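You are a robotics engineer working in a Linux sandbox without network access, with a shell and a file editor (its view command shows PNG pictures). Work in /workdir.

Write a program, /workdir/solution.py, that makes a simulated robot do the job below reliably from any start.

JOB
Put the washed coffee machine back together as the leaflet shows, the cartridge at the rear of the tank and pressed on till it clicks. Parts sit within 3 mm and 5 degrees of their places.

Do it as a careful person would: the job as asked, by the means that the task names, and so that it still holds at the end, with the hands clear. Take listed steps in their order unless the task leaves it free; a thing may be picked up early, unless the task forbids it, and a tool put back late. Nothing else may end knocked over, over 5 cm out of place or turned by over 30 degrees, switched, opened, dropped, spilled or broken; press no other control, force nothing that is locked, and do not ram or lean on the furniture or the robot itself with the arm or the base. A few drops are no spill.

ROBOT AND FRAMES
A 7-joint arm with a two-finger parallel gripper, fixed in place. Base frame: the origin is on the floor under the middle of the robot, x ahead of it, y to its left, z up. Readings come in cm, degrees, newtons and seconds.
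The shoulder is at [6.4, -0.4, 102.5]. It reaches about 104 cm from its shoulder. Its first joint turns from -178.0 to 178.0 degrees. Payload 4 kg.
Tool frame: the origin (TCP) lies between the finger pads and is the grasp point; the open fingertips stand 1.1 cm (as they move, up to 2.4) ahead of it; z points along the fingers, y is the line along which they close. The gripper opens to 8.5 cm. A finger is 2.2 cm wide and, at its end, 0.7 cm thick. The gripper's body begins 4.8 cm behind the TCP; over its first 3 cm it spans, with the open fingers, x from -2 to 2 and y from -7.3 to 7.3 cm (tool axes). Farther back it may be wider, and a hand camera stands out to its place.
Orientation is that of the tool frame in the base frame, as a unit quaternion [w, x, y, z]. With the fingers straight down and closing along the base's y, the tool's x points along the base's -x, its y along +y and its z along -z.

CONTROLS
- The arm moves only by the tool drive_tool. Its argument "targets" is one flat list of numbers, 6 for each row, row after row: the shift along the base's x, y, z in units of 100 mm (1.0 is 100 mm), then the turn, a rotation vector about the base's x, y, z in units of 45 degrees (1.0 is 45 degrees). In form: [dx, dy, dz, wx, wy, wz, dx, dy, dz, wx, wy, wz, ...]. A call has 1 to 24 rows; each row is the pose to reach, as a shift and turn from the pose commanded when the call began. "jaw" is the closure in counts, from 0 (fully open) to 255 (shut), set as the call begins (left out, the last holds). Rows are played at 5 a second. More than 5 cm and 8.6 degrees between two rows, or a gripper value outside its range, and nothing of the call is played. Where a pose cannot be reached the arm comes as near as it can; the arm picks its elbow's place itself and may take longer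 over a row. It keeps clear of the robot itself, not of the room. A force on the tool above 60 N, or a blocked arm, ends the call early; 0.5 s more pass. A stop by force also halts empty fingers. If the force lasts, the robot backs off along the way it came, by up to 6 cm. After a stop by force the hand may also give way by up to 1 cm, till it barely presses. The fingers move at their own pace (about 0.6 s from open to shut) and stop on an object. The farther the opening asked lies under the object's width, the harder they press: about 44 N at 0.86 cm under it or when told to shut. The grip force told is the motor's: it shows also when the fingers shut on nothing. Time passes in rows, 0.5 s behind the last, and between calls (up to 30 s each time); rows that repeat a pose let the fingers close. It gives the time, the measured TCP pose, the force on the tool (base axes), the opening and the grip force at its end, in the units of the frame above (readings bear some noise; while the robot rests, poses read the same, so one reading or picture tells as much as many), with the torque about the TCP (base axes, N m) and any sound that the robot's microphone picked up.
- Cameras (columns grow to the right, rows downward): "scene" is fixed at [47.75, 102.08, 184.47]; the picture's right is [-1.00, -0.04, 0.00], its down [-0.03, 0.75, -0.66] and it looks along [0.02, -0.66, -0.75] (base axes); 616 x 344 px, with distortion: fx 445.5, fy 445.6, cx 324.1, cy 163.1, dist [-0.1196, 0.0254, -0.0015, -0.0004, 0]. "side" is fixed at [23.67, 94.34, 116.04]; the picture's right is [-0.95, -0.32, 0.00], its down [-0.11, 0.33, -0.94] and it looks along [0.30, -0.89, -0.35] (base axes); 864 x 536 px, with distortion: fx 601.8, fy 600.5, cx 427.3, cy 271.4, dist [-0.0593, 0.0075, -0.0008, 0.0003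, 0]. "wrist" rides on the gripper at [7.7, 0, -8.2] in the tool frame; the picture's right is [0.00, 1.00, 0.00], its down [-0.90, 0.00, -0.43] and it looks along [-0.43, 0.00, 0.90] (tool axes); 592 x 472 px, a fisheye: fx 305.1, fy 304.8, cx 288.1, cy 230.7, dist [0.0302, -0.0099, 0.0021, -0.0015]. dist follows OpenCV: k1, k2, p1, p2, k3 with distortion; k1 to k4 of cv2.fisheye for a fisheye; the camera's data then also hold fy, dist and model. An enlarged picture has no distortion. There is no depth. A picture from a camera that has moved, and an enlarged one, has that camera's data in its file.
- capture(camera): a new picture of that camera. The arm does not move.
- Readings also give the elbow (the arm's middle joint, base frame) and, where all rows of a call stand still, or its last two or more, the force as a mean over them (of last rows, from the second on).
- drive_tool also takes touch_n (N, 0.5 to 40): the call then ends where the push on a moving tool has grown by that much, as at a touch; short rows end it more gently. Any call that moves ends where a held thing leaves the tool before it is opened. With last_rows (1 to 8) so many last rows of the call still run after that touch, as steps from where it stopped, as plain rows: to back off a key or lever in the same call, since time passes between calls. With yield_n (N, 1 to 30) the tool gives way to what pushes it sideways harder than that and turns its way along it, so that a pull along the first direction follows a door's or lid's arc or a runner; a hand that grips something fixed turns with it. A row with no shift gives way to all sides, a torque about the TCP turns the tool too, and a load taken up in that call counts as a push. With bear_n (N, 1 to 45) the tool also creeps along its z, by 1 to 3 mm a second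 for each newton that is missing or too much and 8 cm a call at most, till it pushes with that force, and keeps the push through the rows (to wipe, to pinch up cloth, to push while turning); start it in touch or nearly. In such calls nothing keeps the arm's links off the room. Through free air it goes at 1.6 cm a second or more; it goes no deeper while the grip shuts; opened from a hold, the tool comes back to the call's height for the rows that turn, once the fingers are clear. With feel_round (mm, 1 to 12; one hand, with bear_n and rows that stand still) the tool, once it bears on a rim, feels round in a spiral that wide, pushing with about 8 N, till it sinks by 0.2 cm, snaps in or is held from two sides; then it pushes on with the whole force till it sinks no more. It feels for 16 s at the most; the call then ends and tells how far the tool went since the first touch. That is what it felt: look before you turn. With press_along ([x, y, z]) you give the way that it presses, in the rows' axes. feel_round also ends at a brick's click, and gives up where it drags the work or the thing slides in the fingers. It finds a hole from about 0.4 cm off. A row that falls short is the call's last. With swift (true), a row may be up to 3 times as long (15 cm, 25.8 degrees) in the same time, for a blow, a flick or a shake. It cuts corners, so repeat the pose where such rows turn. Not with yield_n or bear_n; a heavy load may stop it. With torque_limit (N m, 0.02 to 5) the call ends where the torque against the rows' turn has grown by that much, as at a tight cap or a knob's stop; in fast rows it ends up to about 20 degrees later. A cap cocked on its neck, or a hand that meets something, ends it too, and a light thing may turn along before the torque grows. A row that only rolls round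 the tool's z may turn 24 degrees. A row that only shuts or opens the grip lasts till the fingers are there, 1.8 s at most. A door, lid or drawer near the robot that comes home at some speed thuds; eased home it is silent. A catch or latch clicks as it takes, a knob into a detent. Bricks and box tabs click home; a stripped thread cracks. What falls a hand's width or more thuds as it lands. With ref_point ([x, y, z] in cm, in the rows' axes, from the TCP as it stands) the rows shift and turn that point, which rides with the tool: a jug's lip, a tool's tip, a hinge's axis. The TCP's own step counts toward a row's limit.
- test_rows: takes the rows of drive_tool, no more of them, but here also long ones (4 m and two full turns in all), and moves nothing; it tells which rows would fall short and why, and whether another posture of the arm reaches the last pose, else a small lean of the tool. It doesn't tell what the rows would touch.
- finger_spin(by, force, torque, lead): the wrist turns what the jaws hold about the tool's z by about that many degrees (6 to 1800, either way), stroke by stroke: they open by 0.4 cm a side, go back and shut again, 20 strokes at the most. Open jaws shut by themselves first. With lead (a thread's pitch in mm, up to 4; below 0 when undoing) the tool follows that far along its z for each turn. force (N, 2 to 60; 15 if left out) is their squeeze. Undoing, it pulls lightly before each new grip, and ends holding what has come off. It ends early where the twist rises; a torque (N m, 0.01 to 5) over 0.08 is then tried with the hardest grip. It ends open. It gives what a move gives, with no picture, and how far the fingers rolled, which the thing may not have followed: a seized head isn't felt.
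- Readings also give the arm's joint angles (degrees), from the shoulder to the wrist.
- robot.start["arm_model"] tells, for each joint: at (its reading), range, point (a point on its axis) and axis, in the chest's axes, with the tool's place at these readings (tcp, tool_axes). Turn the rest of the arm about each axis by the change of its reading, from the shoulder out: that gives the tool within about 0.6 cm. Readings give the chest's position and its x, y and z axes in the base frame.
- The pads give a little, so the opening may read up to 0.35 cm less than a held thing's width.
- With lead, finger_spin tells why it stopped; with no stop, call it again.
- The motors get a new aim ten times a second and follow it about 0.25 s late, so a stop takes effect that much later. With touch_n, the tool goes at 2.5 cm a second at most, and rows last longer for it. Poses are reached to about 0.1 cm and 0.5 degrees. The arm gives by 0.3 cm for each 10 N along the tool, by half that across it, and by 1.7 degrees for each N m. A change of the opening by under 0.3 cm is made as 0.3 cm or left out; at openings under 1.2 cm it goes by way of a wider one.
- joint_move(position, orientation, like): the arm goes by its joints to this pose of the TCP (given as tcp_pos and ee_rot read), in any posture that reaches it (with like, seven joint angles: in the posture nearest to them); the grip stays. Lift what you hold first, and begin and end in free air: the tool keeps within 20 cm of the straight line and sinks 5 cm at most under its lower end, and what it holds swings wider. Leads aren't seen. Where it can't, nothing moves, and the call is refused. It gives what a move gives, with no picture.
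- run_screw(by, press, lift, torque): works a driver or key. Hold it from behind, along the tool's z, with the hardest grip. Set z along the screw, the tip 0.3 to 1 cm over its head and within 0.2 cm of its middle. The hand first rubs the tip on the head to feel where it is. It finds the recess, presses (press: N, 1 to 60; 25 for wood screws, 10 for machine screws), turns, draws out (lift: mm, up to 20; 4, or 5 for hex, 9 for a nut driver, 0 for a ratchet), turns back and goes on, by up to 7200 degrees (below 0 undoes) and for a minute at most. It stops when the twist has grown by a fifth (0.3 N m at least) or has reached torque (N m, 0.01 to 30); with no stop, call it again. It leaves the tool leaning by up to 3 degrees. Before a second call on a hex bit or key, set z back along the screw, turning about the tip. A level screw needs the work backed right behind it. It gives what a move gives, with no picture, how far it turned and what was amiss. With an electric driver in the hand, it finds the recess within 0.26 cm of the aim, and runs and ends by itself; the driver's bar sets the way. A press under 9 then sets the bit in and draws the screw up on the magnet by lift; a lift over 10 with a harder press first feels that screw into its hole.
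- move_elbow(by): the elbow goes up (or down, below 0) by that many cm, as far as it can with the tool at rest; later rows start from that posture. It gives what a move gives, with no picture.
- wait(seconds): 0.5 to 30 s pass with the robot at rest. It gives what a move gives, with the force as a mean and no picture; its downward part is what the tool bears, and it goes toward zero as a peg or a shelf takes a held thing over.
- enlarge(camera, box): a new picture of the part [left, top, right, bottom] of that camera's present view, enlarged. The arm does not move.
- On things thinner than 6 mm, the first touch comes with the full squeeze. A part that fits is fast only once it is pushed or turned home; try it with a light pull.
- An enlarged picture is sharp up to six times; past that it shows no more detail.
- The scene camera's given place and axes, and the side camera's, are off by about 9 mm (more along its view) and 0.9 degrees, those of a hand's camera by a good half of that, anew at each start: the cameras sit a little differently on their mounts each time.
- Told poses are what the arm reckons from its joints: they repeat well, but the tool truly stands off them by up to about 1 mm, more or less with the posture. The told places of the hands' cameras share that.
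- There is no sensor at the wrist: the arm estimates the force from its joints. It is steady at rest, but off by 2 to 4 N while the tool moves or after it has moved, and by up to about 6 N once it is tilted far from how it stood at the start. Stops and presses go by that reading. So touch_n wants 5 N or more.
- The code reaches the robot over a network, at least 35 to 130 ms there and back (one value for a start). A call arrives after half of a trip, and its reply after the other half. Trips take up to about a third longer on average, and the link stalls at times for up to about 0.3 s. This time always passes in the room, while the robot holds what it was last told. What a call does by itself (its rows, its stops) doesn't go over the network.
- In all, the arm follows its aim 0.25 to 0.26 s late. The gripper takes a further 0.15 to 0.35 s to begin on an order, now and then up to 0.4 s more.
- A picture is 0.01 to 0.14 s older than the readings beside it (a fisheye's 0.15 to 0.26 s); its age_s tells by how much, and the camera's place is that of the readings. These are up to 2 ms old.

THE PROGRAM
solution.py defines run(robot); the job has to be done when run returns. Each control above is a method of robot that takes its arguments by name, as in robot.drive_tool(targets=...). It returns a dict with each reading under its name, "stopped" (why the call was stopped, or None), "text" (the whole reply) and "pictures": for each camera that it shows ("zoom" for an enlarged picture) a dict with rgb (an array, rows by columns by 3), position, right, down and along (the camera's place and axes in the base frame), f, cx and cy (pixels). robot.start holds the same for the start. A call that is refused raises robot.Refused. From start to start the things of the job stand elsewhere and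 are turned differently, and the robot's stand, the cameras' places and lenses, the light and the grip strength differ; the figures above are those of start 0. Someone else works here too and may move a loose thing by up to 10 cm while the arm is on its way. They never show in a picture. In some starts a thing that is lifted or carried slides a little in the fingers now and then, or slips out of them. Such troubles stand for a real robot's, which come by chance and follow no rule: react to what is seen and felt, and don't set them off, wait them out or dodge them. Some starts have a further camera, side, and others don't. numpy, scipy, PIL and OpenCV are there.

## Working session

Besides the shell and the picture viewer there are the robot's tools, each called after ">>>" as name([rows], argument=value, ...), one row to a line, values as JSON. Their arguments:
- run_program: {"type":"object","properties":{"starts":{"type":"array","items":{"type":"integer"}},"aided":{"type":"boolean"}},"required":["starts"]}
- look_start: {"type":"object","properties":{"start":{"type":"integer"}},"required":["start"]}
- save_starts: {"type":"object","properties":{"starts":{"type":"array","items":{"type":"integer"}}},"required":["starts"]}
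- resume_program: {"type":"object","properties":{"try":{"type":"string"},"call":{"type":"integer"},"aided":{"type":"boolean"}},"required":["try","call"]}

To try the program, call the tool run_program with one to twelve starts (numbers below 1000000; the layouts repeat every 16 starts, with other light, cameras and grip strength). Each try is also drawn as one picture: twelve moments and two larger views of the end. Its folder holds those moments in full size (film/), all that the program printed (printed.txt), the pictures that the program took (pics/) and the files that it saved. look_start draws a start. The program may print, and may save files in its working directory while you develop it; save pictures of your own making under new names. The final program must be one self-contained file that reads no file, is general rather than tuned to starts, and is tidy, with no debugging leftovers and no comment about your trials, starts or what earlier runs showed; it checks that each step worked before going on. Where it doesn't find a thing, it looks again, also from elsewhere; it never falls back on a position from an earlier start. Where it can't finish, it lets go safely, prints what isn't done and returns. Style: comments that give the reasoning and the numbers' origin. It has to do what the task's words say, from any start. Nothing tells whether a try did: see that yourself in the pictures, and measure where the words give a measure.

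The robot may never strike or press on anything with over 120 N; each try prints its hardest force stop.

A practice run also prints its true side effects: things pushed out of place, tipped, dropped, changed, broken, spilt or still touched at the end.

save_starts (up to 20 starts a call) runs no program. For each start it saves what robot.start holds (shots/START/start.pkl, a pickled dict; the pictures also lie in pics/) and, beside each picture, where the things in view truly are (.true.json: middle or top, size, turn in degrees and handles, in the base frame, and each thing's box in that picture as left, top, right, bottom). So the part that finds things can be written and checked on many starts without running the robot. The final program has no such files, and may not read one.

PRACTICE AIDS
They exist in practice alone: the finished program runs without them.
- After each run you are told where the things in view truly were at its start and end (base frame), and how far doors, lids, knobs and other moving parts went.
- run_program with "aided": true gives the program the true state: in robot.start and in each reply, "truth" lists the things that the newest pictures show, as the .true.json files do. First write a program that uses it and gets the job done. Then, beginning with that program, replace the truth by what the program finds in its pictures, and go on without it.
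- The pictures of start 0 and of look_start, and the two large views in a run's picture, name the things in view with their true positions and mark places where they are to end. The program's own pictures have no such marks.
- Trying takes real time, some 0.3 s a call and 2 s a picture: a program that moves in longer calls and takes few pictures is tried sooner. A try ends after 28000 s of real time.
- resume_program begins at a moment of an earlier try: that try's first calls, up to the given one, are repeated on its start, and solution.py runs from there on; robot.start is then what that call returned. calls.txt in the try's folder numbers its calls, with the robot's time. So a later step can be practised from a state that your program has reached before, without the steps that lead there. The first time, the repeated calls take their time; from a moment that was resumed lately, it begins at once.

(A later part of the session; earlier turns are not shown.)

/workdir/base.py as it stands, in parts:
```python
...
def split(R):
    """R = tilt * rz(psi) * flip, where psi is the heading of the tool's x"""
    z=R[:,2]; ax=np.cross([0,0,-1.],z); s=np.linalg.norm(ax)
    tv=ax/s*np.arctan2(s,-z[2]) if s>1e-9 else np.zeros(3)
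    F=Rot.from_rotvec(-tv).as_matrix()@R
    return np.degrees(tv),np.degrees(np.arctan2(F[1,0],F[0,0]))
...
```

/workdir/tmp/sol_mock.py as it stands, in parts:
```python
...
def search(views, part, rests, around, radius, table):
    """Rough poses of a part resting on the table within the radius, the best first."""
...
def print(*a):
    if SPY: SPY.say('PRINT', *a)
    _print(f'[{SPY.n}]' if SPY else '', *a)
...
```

```bash
cd /workdir; cat src/f_plan.py
```

```text
from e_scene import *


# ----------------------------------------------------------------------------------------
# Choosing grips. A part has to be held in a way that suits both where it lies and where it is
# to go. Where there is none, it is set down on the way and taken again.
# ----------------------------------------------------------------------------------------
# The open fingers stand this far off each side of a part: three times the camera's usual error.
# Where room is short, as in the machine, less has to do.
GAP, TIGHT_GAP = 0.5, 0.3
# The hand comes in along its fingers from this far, where the camera sees past their tips.
APPROACH = 6.0
# How far the fingertips pass a site, how far it is off the pads' middle line, and the cost of that.
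BITES = [(2.0, 0, 0), (1.3, 0, 0.1), (0.8, 0, 0.3), (0.5, 0, 0.7),
         (0.8, 0.5, 0.7), (0.8, -0.5, 0.7), (0.45, 0.6, 1.3), (0.45, -0.6, 1.3), (0.35, 0.8, 2.0), (0.35, -0.8, 2.0)]
# Setting a part down and taking it again costs as much as a poor grip.
REGRIP = 3.0
# A part that slips nearer than this (cm) to the table's front edge may bounce or roll over it.
INLAND = 18.0
# Where the wrist camera sits and the way that it looks, in the tool's frame.
EYE, SIGHT = np.array([7.7, 0, -8.2]), np.array([-0.43, 0, 0.9])


def opened(width, gap=GAP):
    return min(round(width + 2 * gap, 1), FULL_OPENING)


def hands(openings):
    """The hand's balls for each of these openings."""
    return np.array([hand_balls(round(float(opening), 1)) for opening in openings])


@functools.lru_cache(maxsize=None)
def grips(name):
    """All the ways to hold a part: tool poses in its frame, their widths and their costs."""
    part, found = PARTS[name], []
    for site in part.sites:
        z = unit(np.cross(site.across, np.cross(-Z if abs(site.across[2]) < 0.9 else X, site.across)))
        poses, costs = zip(*[(frame(site.point, np.cross(y, z), y, z) @ turn(Y, lean)
                              @ shift(side, 0, bite - fingertip(site.width)), site.cost + cost)
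                             for y in (site.across, -site.across) for lean in range(0, 360, 10)
                             for bite, side, cost in BITES])
        poses, costs = np.array(poses), np.array(costs)
        # Nothing but the pads may touch the part, neither on the way in nor while they shut.
        for opening, back in [(site.width + 0.4, 0)] + [(opened(site.width), back) for back in (0, 1.5, 3, APPROACH)]:
            balls = placed(shift(0, 0, site.headroom) @ poses @ shift(0, 0, -back), hand_balls(round(opening, 1)))
            free = gaps_to(part.model, np.eye(4), balls, 0.3).min(-1) > (0.25 if back else 0.1)
            poses, costs = poses[free], costs[free]
        found.append((poses, np.full(len(poses), site.width), costs))
    return [np.concatenate(column) for column in zip(*found)]


class Station:
    """A place for a part, in its `base` or on the table; it comes in straight down by `depth`.
    `cost` holds what each grip (a column) costs there in each way that the hand may stand (a
    row). At first that is `extra` and the strain on the arm; `check` adds the nearness of other things.
    With `tilts`, a choice of poses at that place, the part is left there to fall over."""

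    def __init__(self, planner, pose, base=None, depth=0.0, extra=0.0, tilts=None):
        self.planner, self.pose, self.base, self.depth, self.tilts = planner, pose, base, depth, tilts
        self.approach, self.gap = (APPROACH / 2, TIGHT_GAP) if base == 'machine' else (APPROACH, planner.gap)
        if base == 'block' and planner.name == 'scoop':
            # Its bowl, 2.4 cm wider than its handle, has to slide down between the fingers.
            self.gap += 1.2
        falls = np.arange(0, planner.part.fall + 0.1, 0.5) if base else [0]
        likenesses = planner.part.likenesses()
        if planner.name == 'pipe' and not base:
            # Its ends are alike, so where it lies either may become its top.
            likenesses = [*likenesses, *(shift(2 * planner.part.model.middle) @ turn(X, 180) @ likenesses)]
        self.ways = [(shift(0, 0, fall) @ pose @ tilt @ likeness, roll, fall) for tilt in tilts or [np.eye(4)]
                     for likeness in likenesses for roll in planner.rolls for fall in falls]
        self.seated = np.array([fall == 0 for _, _, fall in self.ways])
        tools = np.array([self.tool(way, slice(None)) for way in range(len(self.ways))])
        _, _, up = np.moveaxis(tools[..., 2, :3], -1, 0)
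        tips = tools[..., 2, 3] + up * fingertip(planner.widths) - 1.1 * np.abs(tools[..., 2, 0])
        likely = (up < 0.1) & (tips > planner.scene.height + 0.1)
        tools, arm = tools[likely], planner.arm
        self.cost = np.full(likely.shape, np.inf, np.float32)
        # An upright hand sees and feels best, and a camera that looks up can't line a part up with its holder.
        blind = np.maximum(angle_between(tools[:, :3, :3] @ SIGHT, -Z) - 65, 0) * bool(base)
        self.cost[likely] = (np.max([arm.strain(poses) for poses in (tools, *self.ends(tools))], 0) + (blind / 15) ** 2
                             + (angle_between(tools[:, :3, 2], -Z) / 60) ** 2 + shunning(tools, planner.scene.failed))
        if base == 'machine' and planner.name == 'basket lid':
            # It meets the leaning basket with its back edge first, and would swing in pads that close across the machine.
            self.cost[likely] += (tools[:, :3, 1] @ pose[:3, 1]) ** 2
        self.cost += np.array([[(roll / 6) ** 2 + 0.7 * fall + extra] for _, roll, fall in self.ways])
        self.checked = ~np.isfinite(self.cost).any(0)

    def tool(self, way, grip):
        pose, roll, _ = self.ways[way]
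        return pose @ self.planner.grips[grip] @ shift(0, 0, 1.5) @ turn(X, roll) @ shift(0, 0, -1.5)

    def ends(self, tools):
        """Where the hand is, clear of the station, without the part and with it."""
        return tools @ shift(0, 0, -self.approach), shift(0, 0, self.depth + 1.2) @ tools

    def check(self, chosen):
        planner = self.planner
        ways, columns = np.nonzero(np.isfinite(self.cost[:, chosen]))
        columns = chosen[columns]
        tools = np.array([self.tool(way, grip) for way, grip in zip(ways, columns)])
        shut, wide = hands(planner.widths[columns]), hands(opened(w, self.gap) for w in planner.widths[columns])
        back, above = self.ends(tools)
        gaps = np.full(len(tools), 1.5)
        for poses, balls in ((tools, wide), (tools, shut), (tools @ shift(0, 0, -2), wide), (back, wide),
                             (shift(0, 0, self.depth / 2) @ tools, shut), (above, shut)):
            free = gaps > 0.2
            # The table is flat and its height is known well, so the hand may go nearer to it.
            gaps[free] = np.minimum(gaps[free], planner.scene.clearance(
                arm_balls(planner.arm, poses[free], balls[free]), [planner.name], 1.5, table_spare=0.6))
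        # A part that slides the last of the way must not land on the hand.
        falling = ~self.seated[ways]
        if falling.any():
            after = np.array([inv(pose) @ shift(0, 0, fall) for pose, _, fall in self.ways])[ways[falling]] @ tools[falling]
            room = np.min([gaps_to(planner.part.model, np.eye(4), placed(after @ shift(0, 0, -out), wide[falling]), 1).min(-1)
                           for out in (0, 1.5, 3)], 0)
            gaps[falling] *= room > 0.15
        self.cost[ways, columns] += np.where(gaps > 0.2, 2 * (1 - gaps / 1.5) ** 2, np.inf)
        if self.base and len(ways):
            # The camera should see the part as it waits over its holder; its line of sight is a row of balls.
            middle = apply(self.pose, planner.part.model.middle) + (self.depth + 1.2) * Z
            sight = np.linspace(placed(above, np.array([[*EYE, 0.3]]))[:, 0], [*middle, 0.3], 30, axis=1)
            self.cost[ways, columns] += 2.5 * (planner.scene.clearance(sight, [planner.name], 0.5) < 0)
        self.checked[chosen] = True


class Planner:
    """Finds the cheapest way to get a part to its seat, from where it lies or, with `held` (the
    tool's pose in its frame, and the width), from the hand."""

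    def __init__(self, arm, scene, name, held=None):
        self.arm, self.scene, self.name, self.part, self.held = arm, scene, name, PARTS[name], held
        self.grips, self.widths, self.costs = grips(name)
        self.block = scene.poses.get('block')
        if held:
            self.grips, self.widths, self.costs = (
                np.concatenate([[own], rest]) for own, rest in zip((*held, 0), grips(name)))

    def next_step(self, seat, to_seat=True):
        """The station that the hand goes to next, the part's pose and the tool's there, and the
        grip's width. Without `to_seat` the part is set down on the way in any case."""
        for self.total, self.path in self.plans(seat, to_seat):
            if self.path:
                station, grip = self.path[0]
                way = np.where(station.seated | bool(self.held), station.cost[:, grip], np.inf).argmin()
                if not station.base:
                    station.pose = station.ways[way][0]
                return station, station.ways[way][0], station.tool(way, grip), self.widths[grip], self.grips[grip]
        raise NoGrip(f'no grip gets the {self.name} to its place')

    def plans(self, seat, to_seat):
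        """The best plan by ever more daring means; its steps are None where there is none."""
        # Rolling the hand about its x gains reach, but the part has to tip as it is taken or let go.
        for self.gap, self.rolls in ((GAP, [0]), (TIGHT_GAP, [0, -2, 2]), (GAP, [0, -4, 4, -8, 8, -14, 14])):
            start = None if self.held else self.present()
            goal = Station(self, seat, 'machine', self.part.depth)
            best = self.cheapest(start, goal, []) if to_seat else (np.inf, None)
            if best[0] > 2.5 * REGRIP:
                best = min(best, self.cheapest(start, goal, self.stopovers(), to_seat), key=lambda plan: plan[0])
            yield best
        # A part that has fallen over may be beyond that. It is then set down on an edge, as nearly
        # the right way up as the hand can bring it, and falls the rest of the way.
        part, self.rolls = self.part, [0]
        down = -part.rests[0][2, :3] @ part.likenesses()[:, :3, :3]
        fallen = 180 if self.held else angle_between(down @ start.pose[:3, :3].T, -Z).min()
        for spot, _, _ in sorted(self.free_spots(), key=lambda place: -place[1])[:1]:
            for tilt in np.arange(15, fallen - 10, 15):
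                tilts = [part.grounded(turn(Z, yaw) @ part.rests[0] @ turn(radial(side), tilt))
                         for yaw in range(0, 360, 45) for side in (range(0, 360, 45) if part.turns else [90])]
                yield self.cheapest(start, Station(self, shift(spot), tilts=tilts), [])

    def present(self):
        base = self.scene.bases.get(self.name)
        return Station(self, self.scene.poses[self.name], base, {'machine': self.part.depth, 'block': BLOCK_DEPTH}.get(base, 0))

    def free_spots(self):
        """The four best free places on the table in easy reach, each with the room that there is round
        it and what it is worse by than the first."""
        scene, part = self.scene, self.part
        x, y = np.meshgrid(np.arange(-46, 47, 2.0), np.arange(-28, 15, 2.0))
        spots = apply(scene.table, np.column_stack([x.ravel(), y.ravel(), np.ones(x.size)]))
        radius = np.linalg.norm(spots[:, :2] - self.arm.shoulder[:2], axis=1)
        room = np.full(len(spots), 14.0)
        for model, pose in scene.bodies(without=[self.name]):
            room = np.minimum(room, gaps_to(model, pose, np.column_stack([spots, 0 * radius]), 14))
        # The longer a part is carried, the likelier it is to slip on the way.
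        here = scene.poses.get(self.name, self.arm.pose)
        carried = sum(np.linalg.norm(spots[:, :2] - pose[:2, 3], axis=1) for pose in (here, scene.poses['machine']))
        inland = np.minimum(y.ravel() + TABLE_HALF[1], INLAND)
        merit = np.where(room > np.linalg.norm(part.model.half[:2]) + 2.5,
                         np.minimum(room, 10) + inland / 2 - np.abs(radius - 50) / 3 - carried / 6, -np.inf)
        found, most = [], merit.max()
        while len(found) < 4 and np.isfinite(merit.max()):
            best = merit.argmax()
            found.append((spots[best] - Z, room[best], (most - merit[best]) / 4))
            merit[np.linalg.norm(spots - spots[best], axis=1) < 12] = -np.inf
        return found

    def stopovers(self):
        """The part's steady rests on the free spots, and the hole in the block that suits it."""
        scene, part, stations = self.scene, self.part, []
        for (spot, room, worse), rest in itertools.product(self.free_spots(), part.rests[:part.steady]):
            turns = part.turns if abs(rest[2, 2]) > 0.99 else 1
            if room > np.abs(apply(rest, part.model.points)[:, :2]).max() + 2.5:
                stations += [Station(self, shift(spot) @ turn(Z, yaw) @ rest, extra=worse)
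                             for yaw in (np.arange(0, 360 / turns, 45) if turns else [0])]
        if self.name in BLOCK_HOLES and 'block' in scene.poses:
            stations += [Station(self, scene.poses['block'] @ BLOCK_HOLES[self.name] @ turn(Z, yaw), 'block', BLOCK_DEPTH)
                         for yaw in (range(0, 360, 30) if part.turns else [0])]
        return stations

    def cheapest(self, start, goal, stopovers, to_seat=True):
        """The cost and the (station, grip) steps of the best plan with up to two stopovers. Plans
        are made on what is known, and what they rely on is then checked, till one holds."""
        stations = [goal, *stopovers] + [start] * (not self.held)
        first = np.where(np.arange(len(self.grips)) == 0, 0, np.inf)

        def rows(station):
            # Unchecked grips are expected to cost a little more, or all would be checked in turn.
            return np.array([station.cost.min(0), station.cost[station.seated].min(0)]) + 0.7 * ~station.checked

        put, take = table = np.stack([rows(station) for station in stations], 1)
        between = slice(1, 1 + len(stopovers))
        while True:
            # onward[n][s, g]: the cost from bringing the part to station s in grip g, with n stopovers left.
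            onward = []
            left = np.r_[0, np.full(len(stopovers), np.inf)]
            for _ in range(3):
                onward.append(put[:len(left)] + self.costs + left[:, None])
                left[1:] = REGRIP + (take[between] + onward[-1].min(0)).min(1)
            if not to_seat:
                onward[-1][0] = np.inf
            path, through = [], []
            here, taking = start, (first if self.held else take[-1])
            total = np.min(taking + onward[-1].min(0))
            if not np.isfinite(total):
                return np.inf, None
            for ahead in onward[::-1]:
                costs = taking + ahead
                index, grip = np.unravel_index(costs.argmin(), costs.shape)
                for station in filter(None, (here, stations[index])):
                    path.append((station, grip))
                    through.append(costs[index])
                here, taking = stations[index], take[index]
                if here is goal:
                    break
            if all(station.checked[grip] for station, grip in path):
                return total, path
            for (station, grip), costs in zip(path, through):
                if not station.checked[grip]:
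                    order = np.argsort(costs)
                    station.check(order[~station.checked[order] & np.isfinite(costs[order])][:16])
                    table[:, stations.index(station)] = rows(station)
```

```bash
cd /workdir; W=170 ./lg 033_start1146 436 500 'camera|edges|^$' | head -120
```

```text
[ 436 810.4] . drive 4 {'touch_n': 7.0} [40.29 27.93 81.36] F [ 0.3 -0.5 3.9] w 0.8 q [ 67 46 0 106 53 56 34] 
[ 437 811.9] . drive 9 {'touch_n': 7.0} [40.33 27.85 81.35] F [ 0.4 0.2 -0.1] w 0.8 q [ 66 45 0 107 53 55 35] TOUCH@4
[ 438 812.9] . drive 2 [40.41 27.69 81.95] F [-0.5 0.8 -0.4] w 0.8 q [ 66 45 0 107 52 56 35] 
[ 439 814.5] . drive 5 {'touch_n': 7.0} [40.39 27.64 81.33] F [ 0.4 -0.7 3.4] w 0.8 q [ 67 46 1 107 54 55 34] 
[ 440 816.0] . drive 9 {'touch_n': 7.0} [40.43 27.61 81.33] F [ 0.4 -0.7 0.5] w 0.8 q [ 66 46 0 107 54 55 34] TOUCH@5
[ 441 817.0] . drive 2 [40.52 27.98 81.91] F [ 1.1 -0.1 -0.1] w 0.8 q [ 66 45 0 106 52 56 36] 
[ 442 818.3] . drive 4 {'touch_n': 7.0} [40.56 27.99 81.34] F [ 1.3 -0.7 5.2] w 0.8 q [ 66 46 0 106 53 55 34] 
[ 443 820.1] . drive 9 {'touch_n': 7.0} [40.55 27.97 81.35] F [ 1.9 -0.6 1.1] w 0.8 q [ 66 46 0 107 53 55 34] TOUCH@6
[ 444 821.0] . drive 2 [40.12 27.71 81.94] F [ 1.9 -0.1 0. ] w 0.8 q [ 66 45 0 107 53 56 35] 
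[ 445 822.6] . drive 5 {'touch_n': 7.0} [40.25 27.86 81.37] F [ 1.6 -0.5 2.3] w 0.8 q [ 67 46 0 107 54 55 34] 
[ 446 824.0] . drive 9 {'touch_n': 7.0} [40.26 27.88 81.37] F [ 0.6 -0.4 -0.6] w 0.8 q [ 66 46 0 107 53 55 35] TOUCH@4
[ 447 825.0] . drive 2 [40.53 27.55 81.92] F [ 1.4 0.7 -1.7] w 0.8 q [ 66 45 0 107 53 56 35] 
[ 448 826.5] . drive 5 {'touch_n': 7.0} [40.6 27.68 81.26] F [ 0.3 -0.2 0.8] w 0.8 q [ 66 46 0 107 54 55 34] 
[ 449 828.4] . drive 9 {'touch_n': 7.0} [40.65 27.69 81.25] F [ 0.2 -0.3 0.5] w 0.8 q [ 66 46 0 107 53 55 35] TOUCH@6
[ 450 829.3] . drive 2 [40.29 28.07 81.78] F [ 0.5 0.4 -0.2] w 0.8 q [ 66 45 0 106 53 56 35] 
[ 451 830.7] . drive 4 {'touch_n': 7.0} [40.31 28.08 81.34] F [0.4 0.9 3. ] w 0.8 q [ 66 46 0 106 53 55 34] 
[ 452 832.2] . drive 9 {'touch_n': 7.0} [40.29 28.09 81.34] F [0.8 1. 1. ] w 0.8 q [ 66 46 0 106 53 55 34] TOUCH@5
[ 453 833.2] . drive 2 [40.37 27.51 81.94] F [ 1.1 1.7 -0.8] w 0.8 q [ 66 45 0 107 53 56 34] 
[ 454 834.8] . drive 5 {'touch_n': 7.0} [40.26 27.59 81.35] F [ 1.3 -0.2 3.5] w 0.8 q [ 66 45 0 107 53 55 34] 
[ 455 836.2] . drive 9 {'touch_n': 7.0} [40.25 27.6 81.35] F [ 1.8 0.7 -1. ] w 0.8 q [ 66 46 0 107 53 55 34] TOUCH@4
[ 456 837.2] . drive 2 [40.73 27.86 81.89] F [ 1.4 1.5 -0.8] w 0.8 q [ 66 45 0 106 53 56 35] 
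[ 457 838.6] . drive 4 {'touch_n': 7.0} [40.66 27.92 81.32] F [0.3 0.7 3.3] w 0.8 q [ 66 46 0 106 54 55 34] 
[ 458 840.2] . drive 9 {'touch_n': 7.0} [40.65 27.94 81.33] F [1.6 1.7 0.2] w 0.8 q [ 66 46 0 107 54 55 34] TOUCH@5
[ 458 840.2] < lower 0.6636067739209466 (0.1s)
[ 459 841.7] . drive 4 {'touch_n': 20} [40.42 27.8 82.65] F [ 0.9 1.2 -2.8] w 0.8 q [ 66 44 -1 106 53 57 36] 
[ 459 841.7] <! put Trouble('the scoop stops 0.7 cm short')
[ 459 841.7] PRINT Trying again: the scoop stops 0.7 cm short.
[ 459 841.7] > travel
[ 460 843.3] . drive 4 [40.43 27.76 92.91] F [-0.5 -0.3 -1.9] w 0.8 q [ 63 32 -4 103 47 68 48] 
[ 461 846.0] . joint 0 [ 38.25 25.94 102.79] F [-0.5 0.1 -0.9] w 0.8 q [55 18 -1 94 24 75 18] 
[ 462 848.4] . joint 0 [ 36.48 23.95 112.65] F [ 2.3 -0.4 -1.4] w 0.8 q [ 41 2 2 91 2 76 -10] 
[ 463 849.2] . drive 1 {'touch_n': 12.0} [ 36.47 23.95 112.75] F [ 2.4 -0.7 -1.7] w 0.8 q [ 41 2 2 91 2 76 -10] 
[ 464 849.2] view 464
[ 464 849.2] > find_in_holder block
[ 464 849.2] < find_in_holder False (0.0s)
[ 464 849.2] > find block
[ 464 849.2] fit block sup 0.77 n 179 moved [-0.24 0.3 -0. ] [-0. -0. -0.2]
[ 464 849.2] fit block sup 0.27 n 234 moved [-0.66 0.35 0. ] [ 0. -0. -0.07]
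[ 464 849.2] fit block sup 0.35 n 189 moved [-0.59 -1.23 0. ] [-0. -0. -0.18]
[ 464 849.2] fit block sup 0.35 n 189 moved [-0.03 -0.23 -0. ] [-0. -0. 0.05]
[ 464 849.2] fit block sup 0.59 n 179 moved [-2.77 -0.03 -0. ] [-0. -0. -0.17]
[ 464 849.2] fit block sup 0.59 n 179 moved [-0. -0.01 -0. ] [-0. -0. 0.]
[ 464 849.2] < find True (0.2s)
[ 464 849.2] > put scoop
[ 464 849.2] > next_step
[ 464 849.2] < next_step block[43f2.0 c2.4] block[0 c0.0] machine[0f2.0 c2.6] grips [ 0.02 -0.03 2.34]a0w0.8/c0.0 [0. 0. 8.25]a-90w1.8/c0.7 (2.0s)
[ 465 855.9] . drive 6 {'touch_n': 12.0} [ 42.46 31.16 113.65] F [ 0.8 -0.7 -0.2] w 0.8 q [ 43 14 1 74 2 80 -12] 
[ 465 855.9] > travel
[ 466 858.2] . joint 0 [41.14 29.55 98.08] F [0.9 1. 1.2] w 0.8 q [56 27 -1 89 27 73 11] 
[ 467 860.9] . joint 0 [40.35 27.72 82.63] F [ 1.2 -0.6 -1. ] w 0.8 q [ 65 44 -1 107 53 57 35] 
[ 468 860.9] view 468
[ 468 860.9] > refit block
[ 468 860.9] fit block sup 0.79 n 294 moved [-0.05 -0.08 -0. ] [ 0. -0. 0.24]
[ 468 860.9] fit block sup 0.79 n 294 moved [-0.05 -0.08 -0. ] [ 0. -0. 0.24]
[ 468 860.9] < refit 0.1348956315145235 (0.0s)
[ 469 860.9] view 469
[ 470 862.0] . drive 1 {'touch_n': 12.0} [40.35 27.74 82.73] F [ 1. -0.4 -1.4] w 0.8 q [ 65 44 -1 107 53 57 35] 
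[ 470 862.0] > line_up scoop
[ 471 862.0] view 471
[ 471 862.0] > refit_held
[ 471 862.0] fit scoop sup 0.72 n 76 moved [ 0. 0. -0.01] [-0.07 0.06 0.02]
[ 471 862.0] fit scoop sup 0.73 n 76 moved [ 0.04 -0.02 -0.02] [-0.07 0.35 0.11]
[ 471 862.0] fit scoop sup 0.69 n 77 moved [-0.07 0.05 -0.03] [ 1.15 1.53 -0.05]
[ 471 862.0] fit scoop sup 0.72 n 76 moved [ 0.11 -0.05 0.06] [-1.08 -0.66 0.21]
[ 471 862.0] fit scoop sup 0.64 n 74 moved [-0.06 0.02 -0.2 ] [ 1.85 1.87 -0.13]
[ 471 862.0] fit scoop sup 0.73 n 87 moved [ 0.14 -0.06 0.19] [-0.46 0.6 0.47]
[ 471 862.0] fit scoop sup 0.63 n 101 moved [ 0.07 -0.04 0.1 ] [-0.06 0.34 0.15]
[ 471 862.0] fit scoop sup 0.65 n 87 moved [ 0.01 -0.01 0. ] [-0.55 -0.98 -0.08]
[ 471 862.0] fit scoop sup 0.64 n 87 moved [0.02 0.01 0.29] [-1.25 -0.87 0.26]
[ 471 862.0] fit scoop sup 0.65 n 79 moved [ 0.04 -0.06 0.09] [ 0.82 0.28 -0.04]
[ 471 862.0] fit scoop sup 0.56 n 88 moved [-0.01 0.02 0. ] [-0.45 0.15 0.26]
[ 471 862.0] < refit_held True scoop: d[-0.58 0.31 0.14] yaw 0.1 tilt 0.1/19 (0.1s)
[ 471 862.0] > refit block
[ 471 862.0] fit block sup 0.84 n 353 moved [0.04 0.19 0. ] [ 0. -0. -0.38]
[ 471 862.0] fit block sup 0.84 n 353 moved [ 0.04 0.19 -0. ] [ 0. -0. -0.38]
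[ 471 862.0] < refit 0.26082423562398965 (0.0s)
[ 471 862.0] < line_up None scoop: d[-0.58 0.31 0.14] yaw 0.1 tilt 0.1/19; machine: d[ 0.05 -0.25 0.13] yaw 0.5 tilt 0.0/0 (0.2s)
[ 472 863.5] . drive 3 [40.39 27.89 82.65] F [ 1.7 -0.9 -1.4] w 0.8 q [ 65 44 -2 107 53 57 36] 
[ 472 863.5] > lower scoop
[ 473 865.5] . drive 7 {'touch_n': 7.0} [40.4 27.93 81.34] F [1.2 0.3 3.6] w 0.8 q [ 66 46 -1 107 54 56 33] 
[ 474 867.0] . drive 9 {'touch_n': 7.0} [40.39 27.92 81.34] F [1.1 0.6 1.2] w 0.8 q [ 66 46 -1 107 54 56 33] TOUCH@5
[ 475 868.0] . drive 2 [40.26 27.81 81.93] F [ 0.8 -0.8 -1.6] w 0.8 q [ 65 45 -2 107 53 56 35] 
[ 476 869.7] . drive 5 {'touch_n': 7.0} [40.24 28.01 81.35] F [ 0.5 -1.2 0.9] w 0.8 q [ 66 46 -1 107 54 56 34] TOUCH@5
[ 477 870.7] . drive 2 [40.38 27.66 81.94] F [ 0.3 -0.9 -0.1] w 0.8 q [ 66 45 -1 107 54 57 34] 
[ 478 872.2] . drive 5 {'touch_n': 7.0} [40.43 27.76 81.34] F [ 1.8 -1.3 2.7] w 0.8 q [ 66 46 -1 107 55 55 33] 
[ 479 873.9] . drive 9 {'touch_n': 7.0} [40.35 27.78 81.32] F [ 0.5 -1.1 1.5] w 0.8 q [ 66 46 -1 107 54 56 33] TOUCH@5
[ 480 874.8] . drive 2 [40.4 27.93 81.89] F [ 0.7 -1.4 -1.4] w 0.8 q [ 65 45 -2 106 54 57 35] 
[ 481 876.2] . drive 4 {'touch_n': 7.0} [40.5 27.99 81.37] F [ 0.1 -1.4 2.8] w 0.8 q [ 65 46 -2 106 54 56 34] 
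[ 482 878.0] . drive 9 {'touch_n': 7.0} [40.5 27.97 81.32] F [ 0.5 -0.5 -0.6] w 0.8 q [ 66 46 -1 106 54 56 33] TOUCH@6
[ 483 878.9] . drive 2 [40.09 27.9 81.95] F [ 1. -0.5 -1. ] w 0.8 q [ 65 45 -2 107 53 57 34] 
[ 484 880.5] . drive 5 {'touch_n': 7.0} [40.13 27.8 81.31] F [-0.5 0. 4.3] w 0.8 q [ 65 46 -2 107 54 56 33] 
[ 485 882.1] . drive 9 {'touch_n': 7.0} [40.19 27.77 81.27] F [-0.5 -0.1 0.3] w 0.8 q [ 66 46 -2 107 54 56 33] TOUCH@5
[ 486 883.1] . drive 2 [40.56 27.82 81.83] F [ 0.3 -0.7 -1. ] w 0.8 q [ 65 45 -2 107 54 56 34] 
[ 487 884.5] . drive 4 {'touch_n': 7.0} [40.52 27.77 81.26] F [ 1.9 -0.2 1.6] w 0.8 q [ 65 46 -1 107 55 55 33] 
[ 488 886.4] . drive 9 {'touch_n': 7.0} [40.54 27.77 81.24] F [ 0.8 -0.3 1.2] w 0.8 q [ 65 46 -2 106 54 56 34] TOUCH@6
[ 489 887.4] . drive 2 [40.36 28.04 81.79] F [ 1.8 -0.2 0.7] w 0.8 q [ 65 45 -2 106 54 57 34] 
[ 490 888.7] . drive 4 {'touch_n': 7.0} [40.3 28.16 81.27] F [ 0.9 -0.8 2.8] w 0.8 q [ 65 46 -2 107 54 56 34] 
[ 491 890.6] . drive 9 {'touch_n': 7.0} [40.32 28.07 81.22] F [ 0.4 -0.9 1.8] w 0.8 q [ 66 46 -2 106 54 56 33] TOUCH@6
[ 492 891.6] . drive 2 [40.2 27.65 81.79] F [ 1.4 1.4 -0.5] w 0.8 q [ 65 45 -2 107 54 56 34] 
[ 493 893.0] . drive 4 {'touch_n': 7.0} [40.25 27.6 81.21] F [1.1 1.9 1.6] w 0.8 q [ 65 46 -2 107 54 56 33] 
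[ 494 894.9] . drive 9 {'touch_n': 7.0} [40.25 27.66 81.16] F [1.2 1.1 1.5] w 0.8 q [ 65 46 -2 107 55 56 33] TOUCH@7
[ 495 895.9] . drive 2 [40.63 27.98 81.81] F [0.6 0.8 0.1] w 0.8 q [ 64 45 -2 106 54 56 35] 
[ 496 897.3] . drive 4 {'touch_n': 7.0} [40.63 27.93 81.18] F [0.6 0.2 0.6] w 0.8 q [ 65 46 -2 107 55 56 33] 
[ 497 899.1] . drive 9 {'touch_n': 7.0} [40.62 27.91 81.15] F [ 1. -0.2 0.9] w 0.8 q [ 65 46 -2 106 54 56 34] TOUCH@6
[ 497 899.1] < lower 0.47733976825716695 (0.1s)
[ 498 900.6] . drive 4 {'touch_n': 20} [40.32 27.91 82.68] F [ 1.2 -0.8 0.3] w 0.8 q [ 65 44 -2 107 54 58 34] 
[ 498 900.6] <! put Trouble('the scoop stops 0.5 cm short')
[ 498 900.6] PRINT Trying again: the scoop stops 0.5 cm short.
[ 498 900.6] > travel
[ 499 902.2] . drive 4 [40.35 27.86 92.87] F [ 2.1 -1.9 -1.2] w 0.8 q [ 63 33 -5 103 48 68 47] 
[ 500 905.0] . joint 0 [ 38.17 26. 102.72] F [ 2.7 -0.4 -1.2] w 0.8 q [56 18 0 93 24 75 19] 
```

```bash
cd /workdir; W=200 ./lg 033_start1146 412 435 'camera|edges|^$' | head -90; cd dev; python3 show.py 033_start1146 471 -c 1 -s 700
```

```text
[ 412 767.5] view 412
[ 412 767.5] fit block sup 0.79 n 128 moved [ 0.03 0.08 -0. ] [-0. -0. -0.05]
[ 412 767.5] fit outlet arm sup 0.78 n 45 moved [-0.08 0.03 -0. ] [-0. -0. -0.11]
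[ 413 778.5] . drive 9 {'touch_n': 12.0} [49.74 11.38 82.31] F [2.2 0.9 0.4] w 1.81 q [ -9 38 -5 109 -43 42 126] 
[ 414 778.5] view 414
[ 414 778.5] > refit scoop
[ 414 778.5] fit scoop sup 0.75 n 222 moved [ 0.01 -0.01 -0. ] [-0. -0. 0.04]
[ 414 778.5] fit scoop sup 0.75 n 223 moved [ 0.01 -0.01 -0. ] [ 0. -0. 0.06]
[ 414 778.5] < refit 0.0219730555379738 scoop: d[-0.04 -0.11 0.13] yaw -0.2 tilt 90.0/90 (0.0s)
[ 415 781.6] . drive 12 {'touch_n': 7.0} [49.68 12.99 79.23] F [3.9 0.5 1.2] w 1.81 q [ -9 42 -8 110 -46 36 129] 
[ 416 781.6] view 416
[ 416 781.6] > refit scoop
[ 416 781.6] fit scoop sup 0.83 n 196 moved [ 0.01 -0.02 -0. ] [ 0. -0. 0.2]
[ 416 781.6] fit scoop sup 0.83 n 196 moved [ 0.01 -0.02 -0. ] [-0. -0. 0.17]
[ 416 781.6] < refit 0.03445975365191559 scoop: d[-0.03 -0.13 0.13] yaw -0.0 tilt 90.0/90 (0.0s)
[ 417 784.4] . drive 10 {'touch_n': 7.0} [49.9 14.24 77.04] F [3.1 0.3 0.8] w 1.81 q [ -8 46 -9 110 -46 34 130] 
[ 418 786.3] . drive 5 {'jaw': 255} [49.9 14.23 77.04] F [3.15 0.33 0.85] w 0.8 q [ -8 46 -9 110 -46 34 130] 
[ 419 787.7] . drive 4 [49.89 14.3 78.25] F [ 2.9 0.4 -0.6] w 0.8 q [ -7 44 -8 109 -45 35 128] 
[ 420 787.7] view 420
[ 420 787.7] > refit_held
[ 420 787.7] fit scoop sup 0.61 n 103 moved [-0.01 -0. -0. ] [ 0.05 0.01 -0.05]
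[ 420 787.7] fit scoop sup 0.62 n 104 moved [ 0.02 -0.03 -0.07] [-0.03 -0.1 -0.13]
[ 420 787.7] fit scoop sup 0.62 n 100 moved [-0.03 0.09 -0.09] [-0.52 0.21 -0.56]
[ 420 787.7] fit scoop sup 0.56 n 107 moved [ 0.02 -0.14 0.25] [-5.37 0.19 0.04]
[ 420 787.7] fit scoop sup 0.67 n 101 moved [-0.04 0.21 -0.06] [ 0.71 0.12 -0.95]
[ 420 787.7] < refit_held True scoop: d[-0.11 0.03 0.74] yaw -0.8 tilt 72.8/90 (0.1s)
[ 420 787.7] < take scoop: d[-0.11 0.03 0.74] yaw -0.8 tilt 72.8/90; machine: d[ 0.05 -0.25 0.13] yaw 0.5 tilt 0.0/0 (9.1s)
[ 420 787.7] > put scoop
[ 420 787.7] > next_step
[ 420 787.7] < next_step block[43f2.0 c2.4] block[0 c0.0] machine[0f2.0 c2.6] grips [ 0.02 -0.03 2.34]a0w0.8/c0.0 [0. 0. 8.25]a-90w1.8/c0.7 (2.0s)
[ 420 787.7] > travel
[ 421 791.4] . drive 4 [49.87 14.27 87.78] F [ 3.7 0.1 -0.6] w 0.8 q [ -4 32 -3 106 -40 48 117] 
[ 422 792.9] . drive 3 [49.88 14.25 93.76] F [2.2 0.4 0.5] w 0.8 q [ -3 26 -2 102 -36 56 110] 
[ 423 794.1] . drive 2 [49.87 14.24 96.84] F [ 3.6 -0.3 -0.1] w 0.8 q [ -3 24 -2 100 -34 61 107] 
[ 424 796.1] . joint 0 [47.45 17.77 93.28] F [ 1.8 -1.3 0.7] w 0.8 q [ 15 31 -1 87 -12 71 87] 
[ 425 797.8] . joint 0 [44.92 21.1 89.68] F [ 2. -1. -0.5] w 0.8 q [33 38 0 84 7 74 74] 
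[ 426 799.6] . joint 0 [42.55 24.52 86.16] F [ 1.5 -0.8 -0.9] w 0.8 q [50 41 -1 92 28 68 58] 
[ 427 801.7] . joint 0 [40.35 27.8 82.68] F [ 1.1 -1.2 -1. ] w 0.8 q [ 66 44 0 107 52 56 36] 
[ 428 801.7] view 428
[ 428 801.7] > refit block
[ 428 801.7] fit block sup 0.80 n 295 moved [ 0.01 -0.01 -0. ] [ 0. -0. 0.21]
[ 428 801.7] fit block sup 0.81 n 296 moved [ 0.01 -0.01 -0. ] [ 0. -0. 0.21]
[ 428 801.7] < refit 0.04983888031365451 (0.0s)
[ 429 801.7] view 429
[ 430 802.8] . drive 1 {'touch_n': 12.0} [40.39 27.82 82.68] F [ 1.2 -1.1 -1.1] w 0.8 q [ 66 44 0 107 52 56 36] 
[ 430 802.8] > line_up scoop
[ 431 802.8] view 431
[ 431 802.8] > refit_held
[ 431 802.8] fit scoop sup 0.72 n 76 moved [-0. -0. -0.] [-0.04 0.04 0.01]
[ 431 802.8] fit scoop sup 0.72 n 76 moved [ 0.02 -0.02 0. ] [0.04 0.29 0.02]
[ 431 802.8] < refit_held True scoop: d[-0.54 0.29 0.19] yaw -0.7 tilt 0.2/17 (0.0s)
[ 431 802.8] > refit block
[ 431 802.8] fit block sup 0.84 n 355 moved [0.01 0.03 0. ] [ 0. -0. -0.28]
[ 431 802.8] fit block sup 0.84 n 353 moved [0.01 0.03 0. ] [ 0. -0. -0.29]
[ 431 802.8] < refit 0.08089526713737591 (0.0s)
[ 431 802.8] < line_up None scoop: d[-0.54 0.29 0.19] yaw -0.7 tilt 0.2/17; machine: d[ 0.05 -0.25 0.13] yaw 0.5 tilt 0.0/0 (0.1s)
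[ 432 804.1] . drive 3 [40.41 27.75 82.68] F [ 1.5 -0.9 -0.3] w 0.8 q [ 67 44 0 107 53 56 36] 
[ 432 804.1] > lower scoop
[ 433 806.3] . drive 8 {'touch_n': 7.0} [40.46 27.87 81.31] F [1.1 1.1 4.7] w 0.8 q [ 66 46 0 106 52 55 35] 
[ 434 808.1] . drive 9 {'touch_n': 7.0} [40.41 27.82 81.31] F [ 1.6 1.8 -0.3] w 0.8 q [ 67 46 1 107 54 55 34] TOUCH@6
[ 435 809.0] . drive 2 [40.35 27.81 81.86] F [ 1.4 0.5 -1. ] w 0.8 q [ 66 45 0 107 52 56 36] 
```

View /workdir/tmp/a.png

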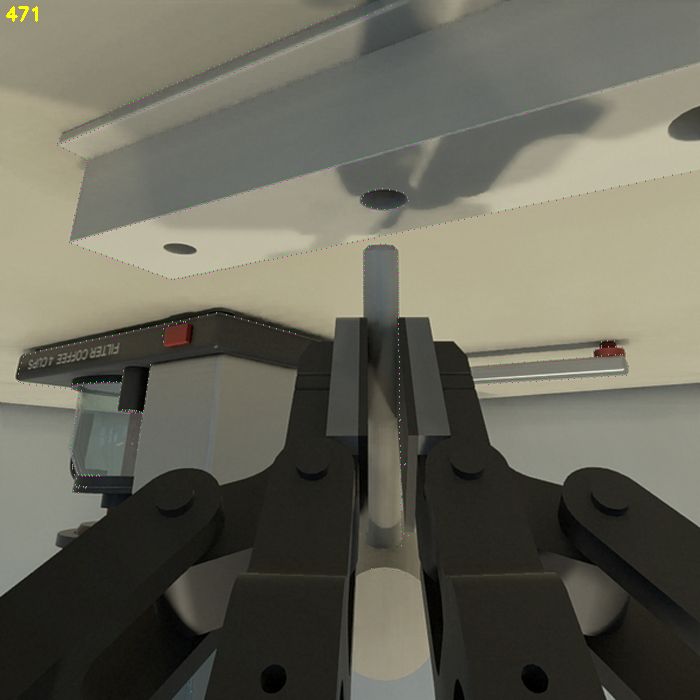

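```bash
cd /workdir; grep -h "< take scoop\|< take .*tilt" runs/03*/log.txt runs/02[89]*/log.txt 2>/dev/null | grep -o "< take [a-z ]*: d\[[^]]*\] yaw [-0-9.]* tilt [0-9.]*/[0-9]*" | awk '{split($NF,a,"/"); d=a[1]-a[2]; if (d<0) d=-d; if (d>3) print}'; ls runs | wc -l; cat dev/show.py
```

```text
< take cartridge: d[ 0.15  0.09 -0.38] yaw 0.0 tilt 96.1/90
< take tank: d[-0.08 -0.07  0.01] yaw -0.2 tilt 179.5/1
< take scoop: d[-0.11  0.03  0.74] yaw -0.8 tilt 72.8/90
< take outlet arm: d[-0.31 -0.41  0.07] yaw -0.5 tilt 0.5/13
< take tank: d[ 0.09  0.08 -0.03] yaw -179.5 tilt 179.8/0
< take tank: d[0.06 0.1  0.1 ] yaw 179.8 tilt 177.6/1
< take outlet arm: d[ 0.15 -0.01  0.02] yaw -0.4 tilt 7.7/0
< take outlet arm: d[-0.53  0.6   0.02] yaw -9.8 tilt 171.0/178
< take outlet arm: d[ 0.2  -0.32  0.25] yaw -3.8 tilt 108.8/90
< take pipe: d[-0.01 -0.09 -0.01] yaw 0.0 tilt 0.3/180
157
"""show.py RUN n1 n2 ... : views (by call number) with the scene as believed just after them"""
from data import *
import argparse
ap=argparse.ArgumentParser(); ap.add_argument('run'); ap.add_argument('n',nargs='+'); ap.add_argument('-c',type=int,default=3); ap.add_argument('-s',type=int,default=500); ap.add_argument('-b',action='store_true'); ap.add_argument('-p',action='store_true')
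def loadrun(run):
    run=glob.glob(f'/workdir/runs/{run}*')[0] if not os.path.isdir(f'/workdir/runs/{run}') else f'/workdir/runs/{run}'
    return pickle.load(open(run+'/shots.pkl','rb'))
def getview(d,n):
    i=[k for k,s in enumerate(d['shots']) if s['kind']=='view' and s['n']==n][0]; s=d['shots'][i]; nx=d['shots'][min(i+1,len(d['shots'])-1)]
    cam=Cam(); cam.table=nx['table']; cam.mount=nx['mount']
    return mkview(dict(s,rgb=cv2.imdecode(s['jpg'],1)),cam),s,nx
def bodies_of(st,tool):
    b=[(PARTS[k].model,p) for k,p in st['poses'].items()]
    if st['held']: b.append((PARTS[st['held']].model,tool@inv(st['grip'])))
    return b
if __name__=='__main__':
    a=ap.parse_args(); d=loadrun(a.run); ns=[]
    for x in a.n:
        if '-' in x: lo,hi=map(int,x.split('-')); ns+=[s['n'] for s in d['shots'] if s['kind']=='view' and lo<=s['n']<=hi]
        else: ns.append(int(x))
    ims=[]
    for n in ns:
        v,s,nx=getview(d,n); st=s if a.b or nx['held']!=s['held'] else nx
        b=[x for x in bodies_of(st,v.tool) if v.nears(x)]
        im=draw(v,[] if a.p else b,size=a.s); cv2.putText(im,str(n),(5,20),0,.6,(255,255,0),2); ims.append(im)
    sheet(ims,min(a.c,len(ims)))
```

```bash
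cd /workdir; cat > dev/t_swing.py <<'EOF'
import glob,re,itertools
starts=[None]+list(itertools.product((0,0.6),(0,-8,8,-18,18)))
n=0
for f in sorted(glob.glob('/workdir/runs/0[23]*/log.txt')):
    sups=None
    for l in open(f):
        if '> refit_held' in l: sups=[]; continue
        if sups is None: continue
        m=re.search(r'fit .* sup ([0-9.]+) n (\d+)',l)
        if m: sups.append((float(m[1]),int(m[2]))); continue
        if '< refit_held' in l:
            n+=1
            best=0
            for k,(s,c) in enumerate(sups):
                if s>sups[best][0]+0.04: best=k
            if 1<best<len(starts) and sups[best][0]>0.35:
                print(f.split('/')[3],l[1:5],starts[best],sups[0],sups[1],sups[best],'gain %.2f'%(sups[best][0]-max(sups[0][0],sups[1][0])),l.split('refit_held')[1].strip()[:90])
            sups=None
print(n)
EOF
python3 dev/t_swing.py
```

```text
021_start1001  149 (0, 8) (0.64, 197) (0.65, 192) (0.69, 191) gain 0.04 0.6866953529963048 cartridge: d[-0.01  0.11 -0.32] yaw 0.0 tilt 2.2/0 (0.1s)
021_start1007  194 (0.6, 0) (0.65, 275) (0.67, 273) (0.75, 271) gain 0.08 0.7548910135828504 cartridge: d[ 0.02 -0.18 -0.52] yaw 0.0 tilt 0.9/0 (0.1s)
021_start1010  140 (0.6, 0) (0.63, 265) (0.67, 281) (0.72, 254) gain 0.05 0.7185920472160897 cartridge: d[ 0.08  0.28 -0.44] yaw 0.0 tilt 88.8/90 (0.2s)
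021_start1011  101 (0, -8) (0.6, 134) (0.53, 132) (0.67, 131) gain 0.07 0.6667624533228933 cartridge: d[-0.12 -0.08  0.4 ] yaw 0.0 tilt 100.1/90 (0.0s)
021_start1011  105 (0, 8) (0.58, 111) (0.63, 112) (0.69, 107) gain 0.06 0.6903015995911882 cartridge: d[ 0.09 -0.09 -0.23] yaw 0.0 tilt 82.5/80 (0.1s)
022_start1020   97 (0, -8) (0.57, 286) (0.6, 287) (0.66, 286) gain 0.06 0.6603181244490554 cartridge: d[ 0.29 -0.17 -0.09] yaw 0.0 tilt 85.9/90 (0.1s)
022_start1021  286 (0, 8) (0.51, 196) (0.5, 194) (0.58, 191) gain 0.07 0.5799620224157791 tank lid: d[ 0.42 -0.16  0.44] yaw -11.9 tilt 37.9/47 (0.2s)
022_start1025  110 (0, -8) (0.59, 210) (0.61, 222) (0.65, 210) gain 0.04 0.6549607186372857 cartridge: d[ 0.13 -0.03 -0.33] yaw 0.0 tilt 96.3/94 (0.0s)
022_start1026  123 (0.6, 0) (0.43, 206) (0.53, 225) (0.6, 229) gain 0.07 0.6039773927306384 cartridge: d[ 0.32 -0.09  1.07] yaw 0.0 tilt 1.9/0 (0.2s)
022_start1026  125 (0.6, 0) (0.56, 238) (0.6, 238) (0.74, 253) gain 0.14 0.740544503176907 cartridge: d[ 0.25 -0.03  0.19] yaw 0.0 tilt 2.7/2 (0.2s)
022_start1028  126 (0.6, 0) (0.39, 384) (0.42, 380) (0.46, 371) gain 0.04 0.4595255420389155 tank: d[ 0.07 -0.05  1.32] yaw -0.6 tilt 2.2/5 (0.3s)
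022_start1028  128 (0.6, -8) (0.4, 383) (0.48, 352) (0.66, 343) gain 0.18 0.6597205420726308 tank: d[ 0.07 -0.03  0.22] yaw -0.4 tilt 4.0/5 (0.2s)
022_start1028  158 (0, 8) (0.64, 247) (0.64, 247) (0.69, 244) gain 0.05 0.6913870940362885 cartridge: d[ 0.27 -0.22 -0.26] yaw 0.0 tilt 92.5/90 (0.1s)
023_start1023  153 (0, -8) (0.44, 157) (0.47, 159) (0.52, 144) gain 0.05 0.515573444831561 cartridge: d[-0.11  0.94 -1.34] yaw 0.0 tilt 12.1/1 (0.1s)
023_start1023  179 (0, 18) (0.45, 193) (0.47, 191) (0.52, 213) gain 0.05 0.5164959937433152 cartridge: d[ 0.03 -0.22 -1.64] yaw 0.0 tilt 20.7/27 (0.2s)
023_start1023  184 (0, 8) (0.4, 153) (0.47, 143) (0.52, 149) gain 0.05 0.5154469995736619 cartridge: d[ 0.03 -0.06 -1.66] yaw 0.0 tilt 7.9/6 (0.1s)
023_start1023  571 (0, -8) (0.63, 109) (0.63, 110) (0.75, 118) gain 0.12 0.751494072101457 scoop: d[-0.1   0.02  0.05] yaw 0.3 tilt 4.5/5 (0.0s)
024_start1041  549 (0, 18) (0.44, 10) (0.41, 8) (0.51, 13) gain 0.07 0.5112417901735723 scoop: d[0.12 1.29 0.15] yaw -0.1 tilt 17.9/0 (0.2s)
024_start1041  557 (0, -18) (0.37, 135) (0.5, 127) (0.76, 94) gain 0.26 0.7582584086964103 scoop: d[-0.06 -0.06  0.  ] yaw 0.5 tilt 17.8/18 (0.3s)
024_start1041  567 (0, 8) (0.41, 16) (0.44, 16) (0.47, 18) gain 0.03 0.4698492514296075 scoop: d[ 0.02  0.55 -0.11] yaw -0.7 tilt 8.0/0 (0.2s)
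028_start1110  361 (0, 8) (0.59, 358) (0.57, 362) (0.83, 346) gain 0.24 True jug lid: d[0.08 0.04 0.  ] yaw 0.0 tilt 6.7/6 (0.1s)
028_start1117  534 (0.6, 8) (0.42, 111) (0.41, 78) (0.57, 38) gain 0.15 True outlet arm: d[-0.77 -0.66 -0.72] yaw 18.0 tilt 52.9/61 (0.2s)
028_start1117  582 (0.6, -18) (0.25, 134) (0.26, 134) (0.36, 133) gain 0.10 True outlet arm: d[ 0.2  -0.32  0.25] yaw -3.8 tilt 108.8/90 (0.1s)
028_start1117  589 (0, -8) (0.27, 186) (0.28, 186) (0.54, 177) gain 0.26 True outlet arm: d[ 0.08 -0.08  0.23] yaw 12.0 tilt 36.9/24 (0.2s)
028_start1117  601 (0, -18) (0.55, 185) (0.55, 180) (0.62, 205) gain 0.07 True outlet arm: d[ 0.57 -0.01  0.03] yaw 11.8 tilt 49.6/38 (0.2s)
028_start1117  603 (0, -8) (0.53, 182) (0.55, 180) (0.61, 201) gain 0.06 True outlet arm: d[ 0.64 -0.14 -0.05] yaw 12.3 tilt 50.3/37 (0.2s)
028_start1117  682 (0.6, 0) (0.71, 144) (0.75, 144) (0.77, 148) gain 0.02 True outlet arm: d[ 0.16  0.06 -0.58] yaw -0.1 tilt 2.0/0 (0.2s)
028_start1117  692 (0, 8) (0.68, 148) (0.76, 150) (0.85, 148) gain 0.09 True outlet arm: d[ 0.07  0.31 -0.88] yaw -0.1 tilt 3.9/2 (0.2s)
029_start1122  458 (0, 8) (0.57, 130) (0.65, 132) (0.7, 128) gain 0.05 True scoop: d[-0.07 -0.04 -0.16] yaw 0.1 tilt 98.0/99 (0.1s)
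030_start1128   78 (0.6, 0) (0.65, 149) (0.67, 165) (0.71, 181) gain 0.04 True cartridge: d[-0.04  0.11 -0.56] yaw 0.0 tilt 87.8/90 (0.1s)
031_start1135   52 (0.6, 0) (0.64, 303) (0.67, 300) (0.7, 302) gain 0.03 True tank: d[ 0.24 -0.39 -0.22] yaw -0.2 tilt 1.7/0 (0.2s)
032_start1140  107 (0.6, 8) (0.65, 239) (0.68, 238) (0.72, 220) gain 0.04 True cartridge: d[ 0.15  0.09 -0.38] yaw 0.0 tilt 96.1/90 (0.2s)
032_start1146  130 (0.6, 0) (0.65, 152) (0.66, 152) (0.78, 147) gain 0.12 True tank: d[ 0.09 -0.24 -0.2 ] yaw 0.1 tilt 2.2/178 (0.1s)
032_start1151   50 (0.6, 0) (0.65, 305) (0.65, 297) (0.7, 301) gain 0.05 True tank: d[ 0.21 -0.31 -0.14] yaw 0.3 tilt 1.9/0 (0.2s)
033_start1146  420 (0, -18) (0.61, 103) (0.62, 104) (0.67, 101) gain 0.05 True scoop: d[-0.11  0.03  0.74] yaw -0.8 tilt 72.8/90 (0.1s)
033_start1159  516 (0.6, 0) (0.38, 98) (0.47, 108) (0.7, 96) gain 0.23 True outlet arm: d[-0.31 -0.41  0.07] yaw -0.5 tilt 0.5/13 (0.1s)
033_start1159  558 (0, 8) (0.45, 138) (0.43, 120) (0.65, 125) gain 0.20 True outlet arm: d[-0.13  0.    1.01] yaw -0.5 tilt 8.2/0 (0.1s)
033_start1159  570 (0.6, 0) (0.53, 125) (0.71, 118) (0.84, 124) gain 0.13 True outlet arm: d[-0.06  0.05  0.02] yaw -0.0 tilt 1.1/2 (0.2s)
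3102
```

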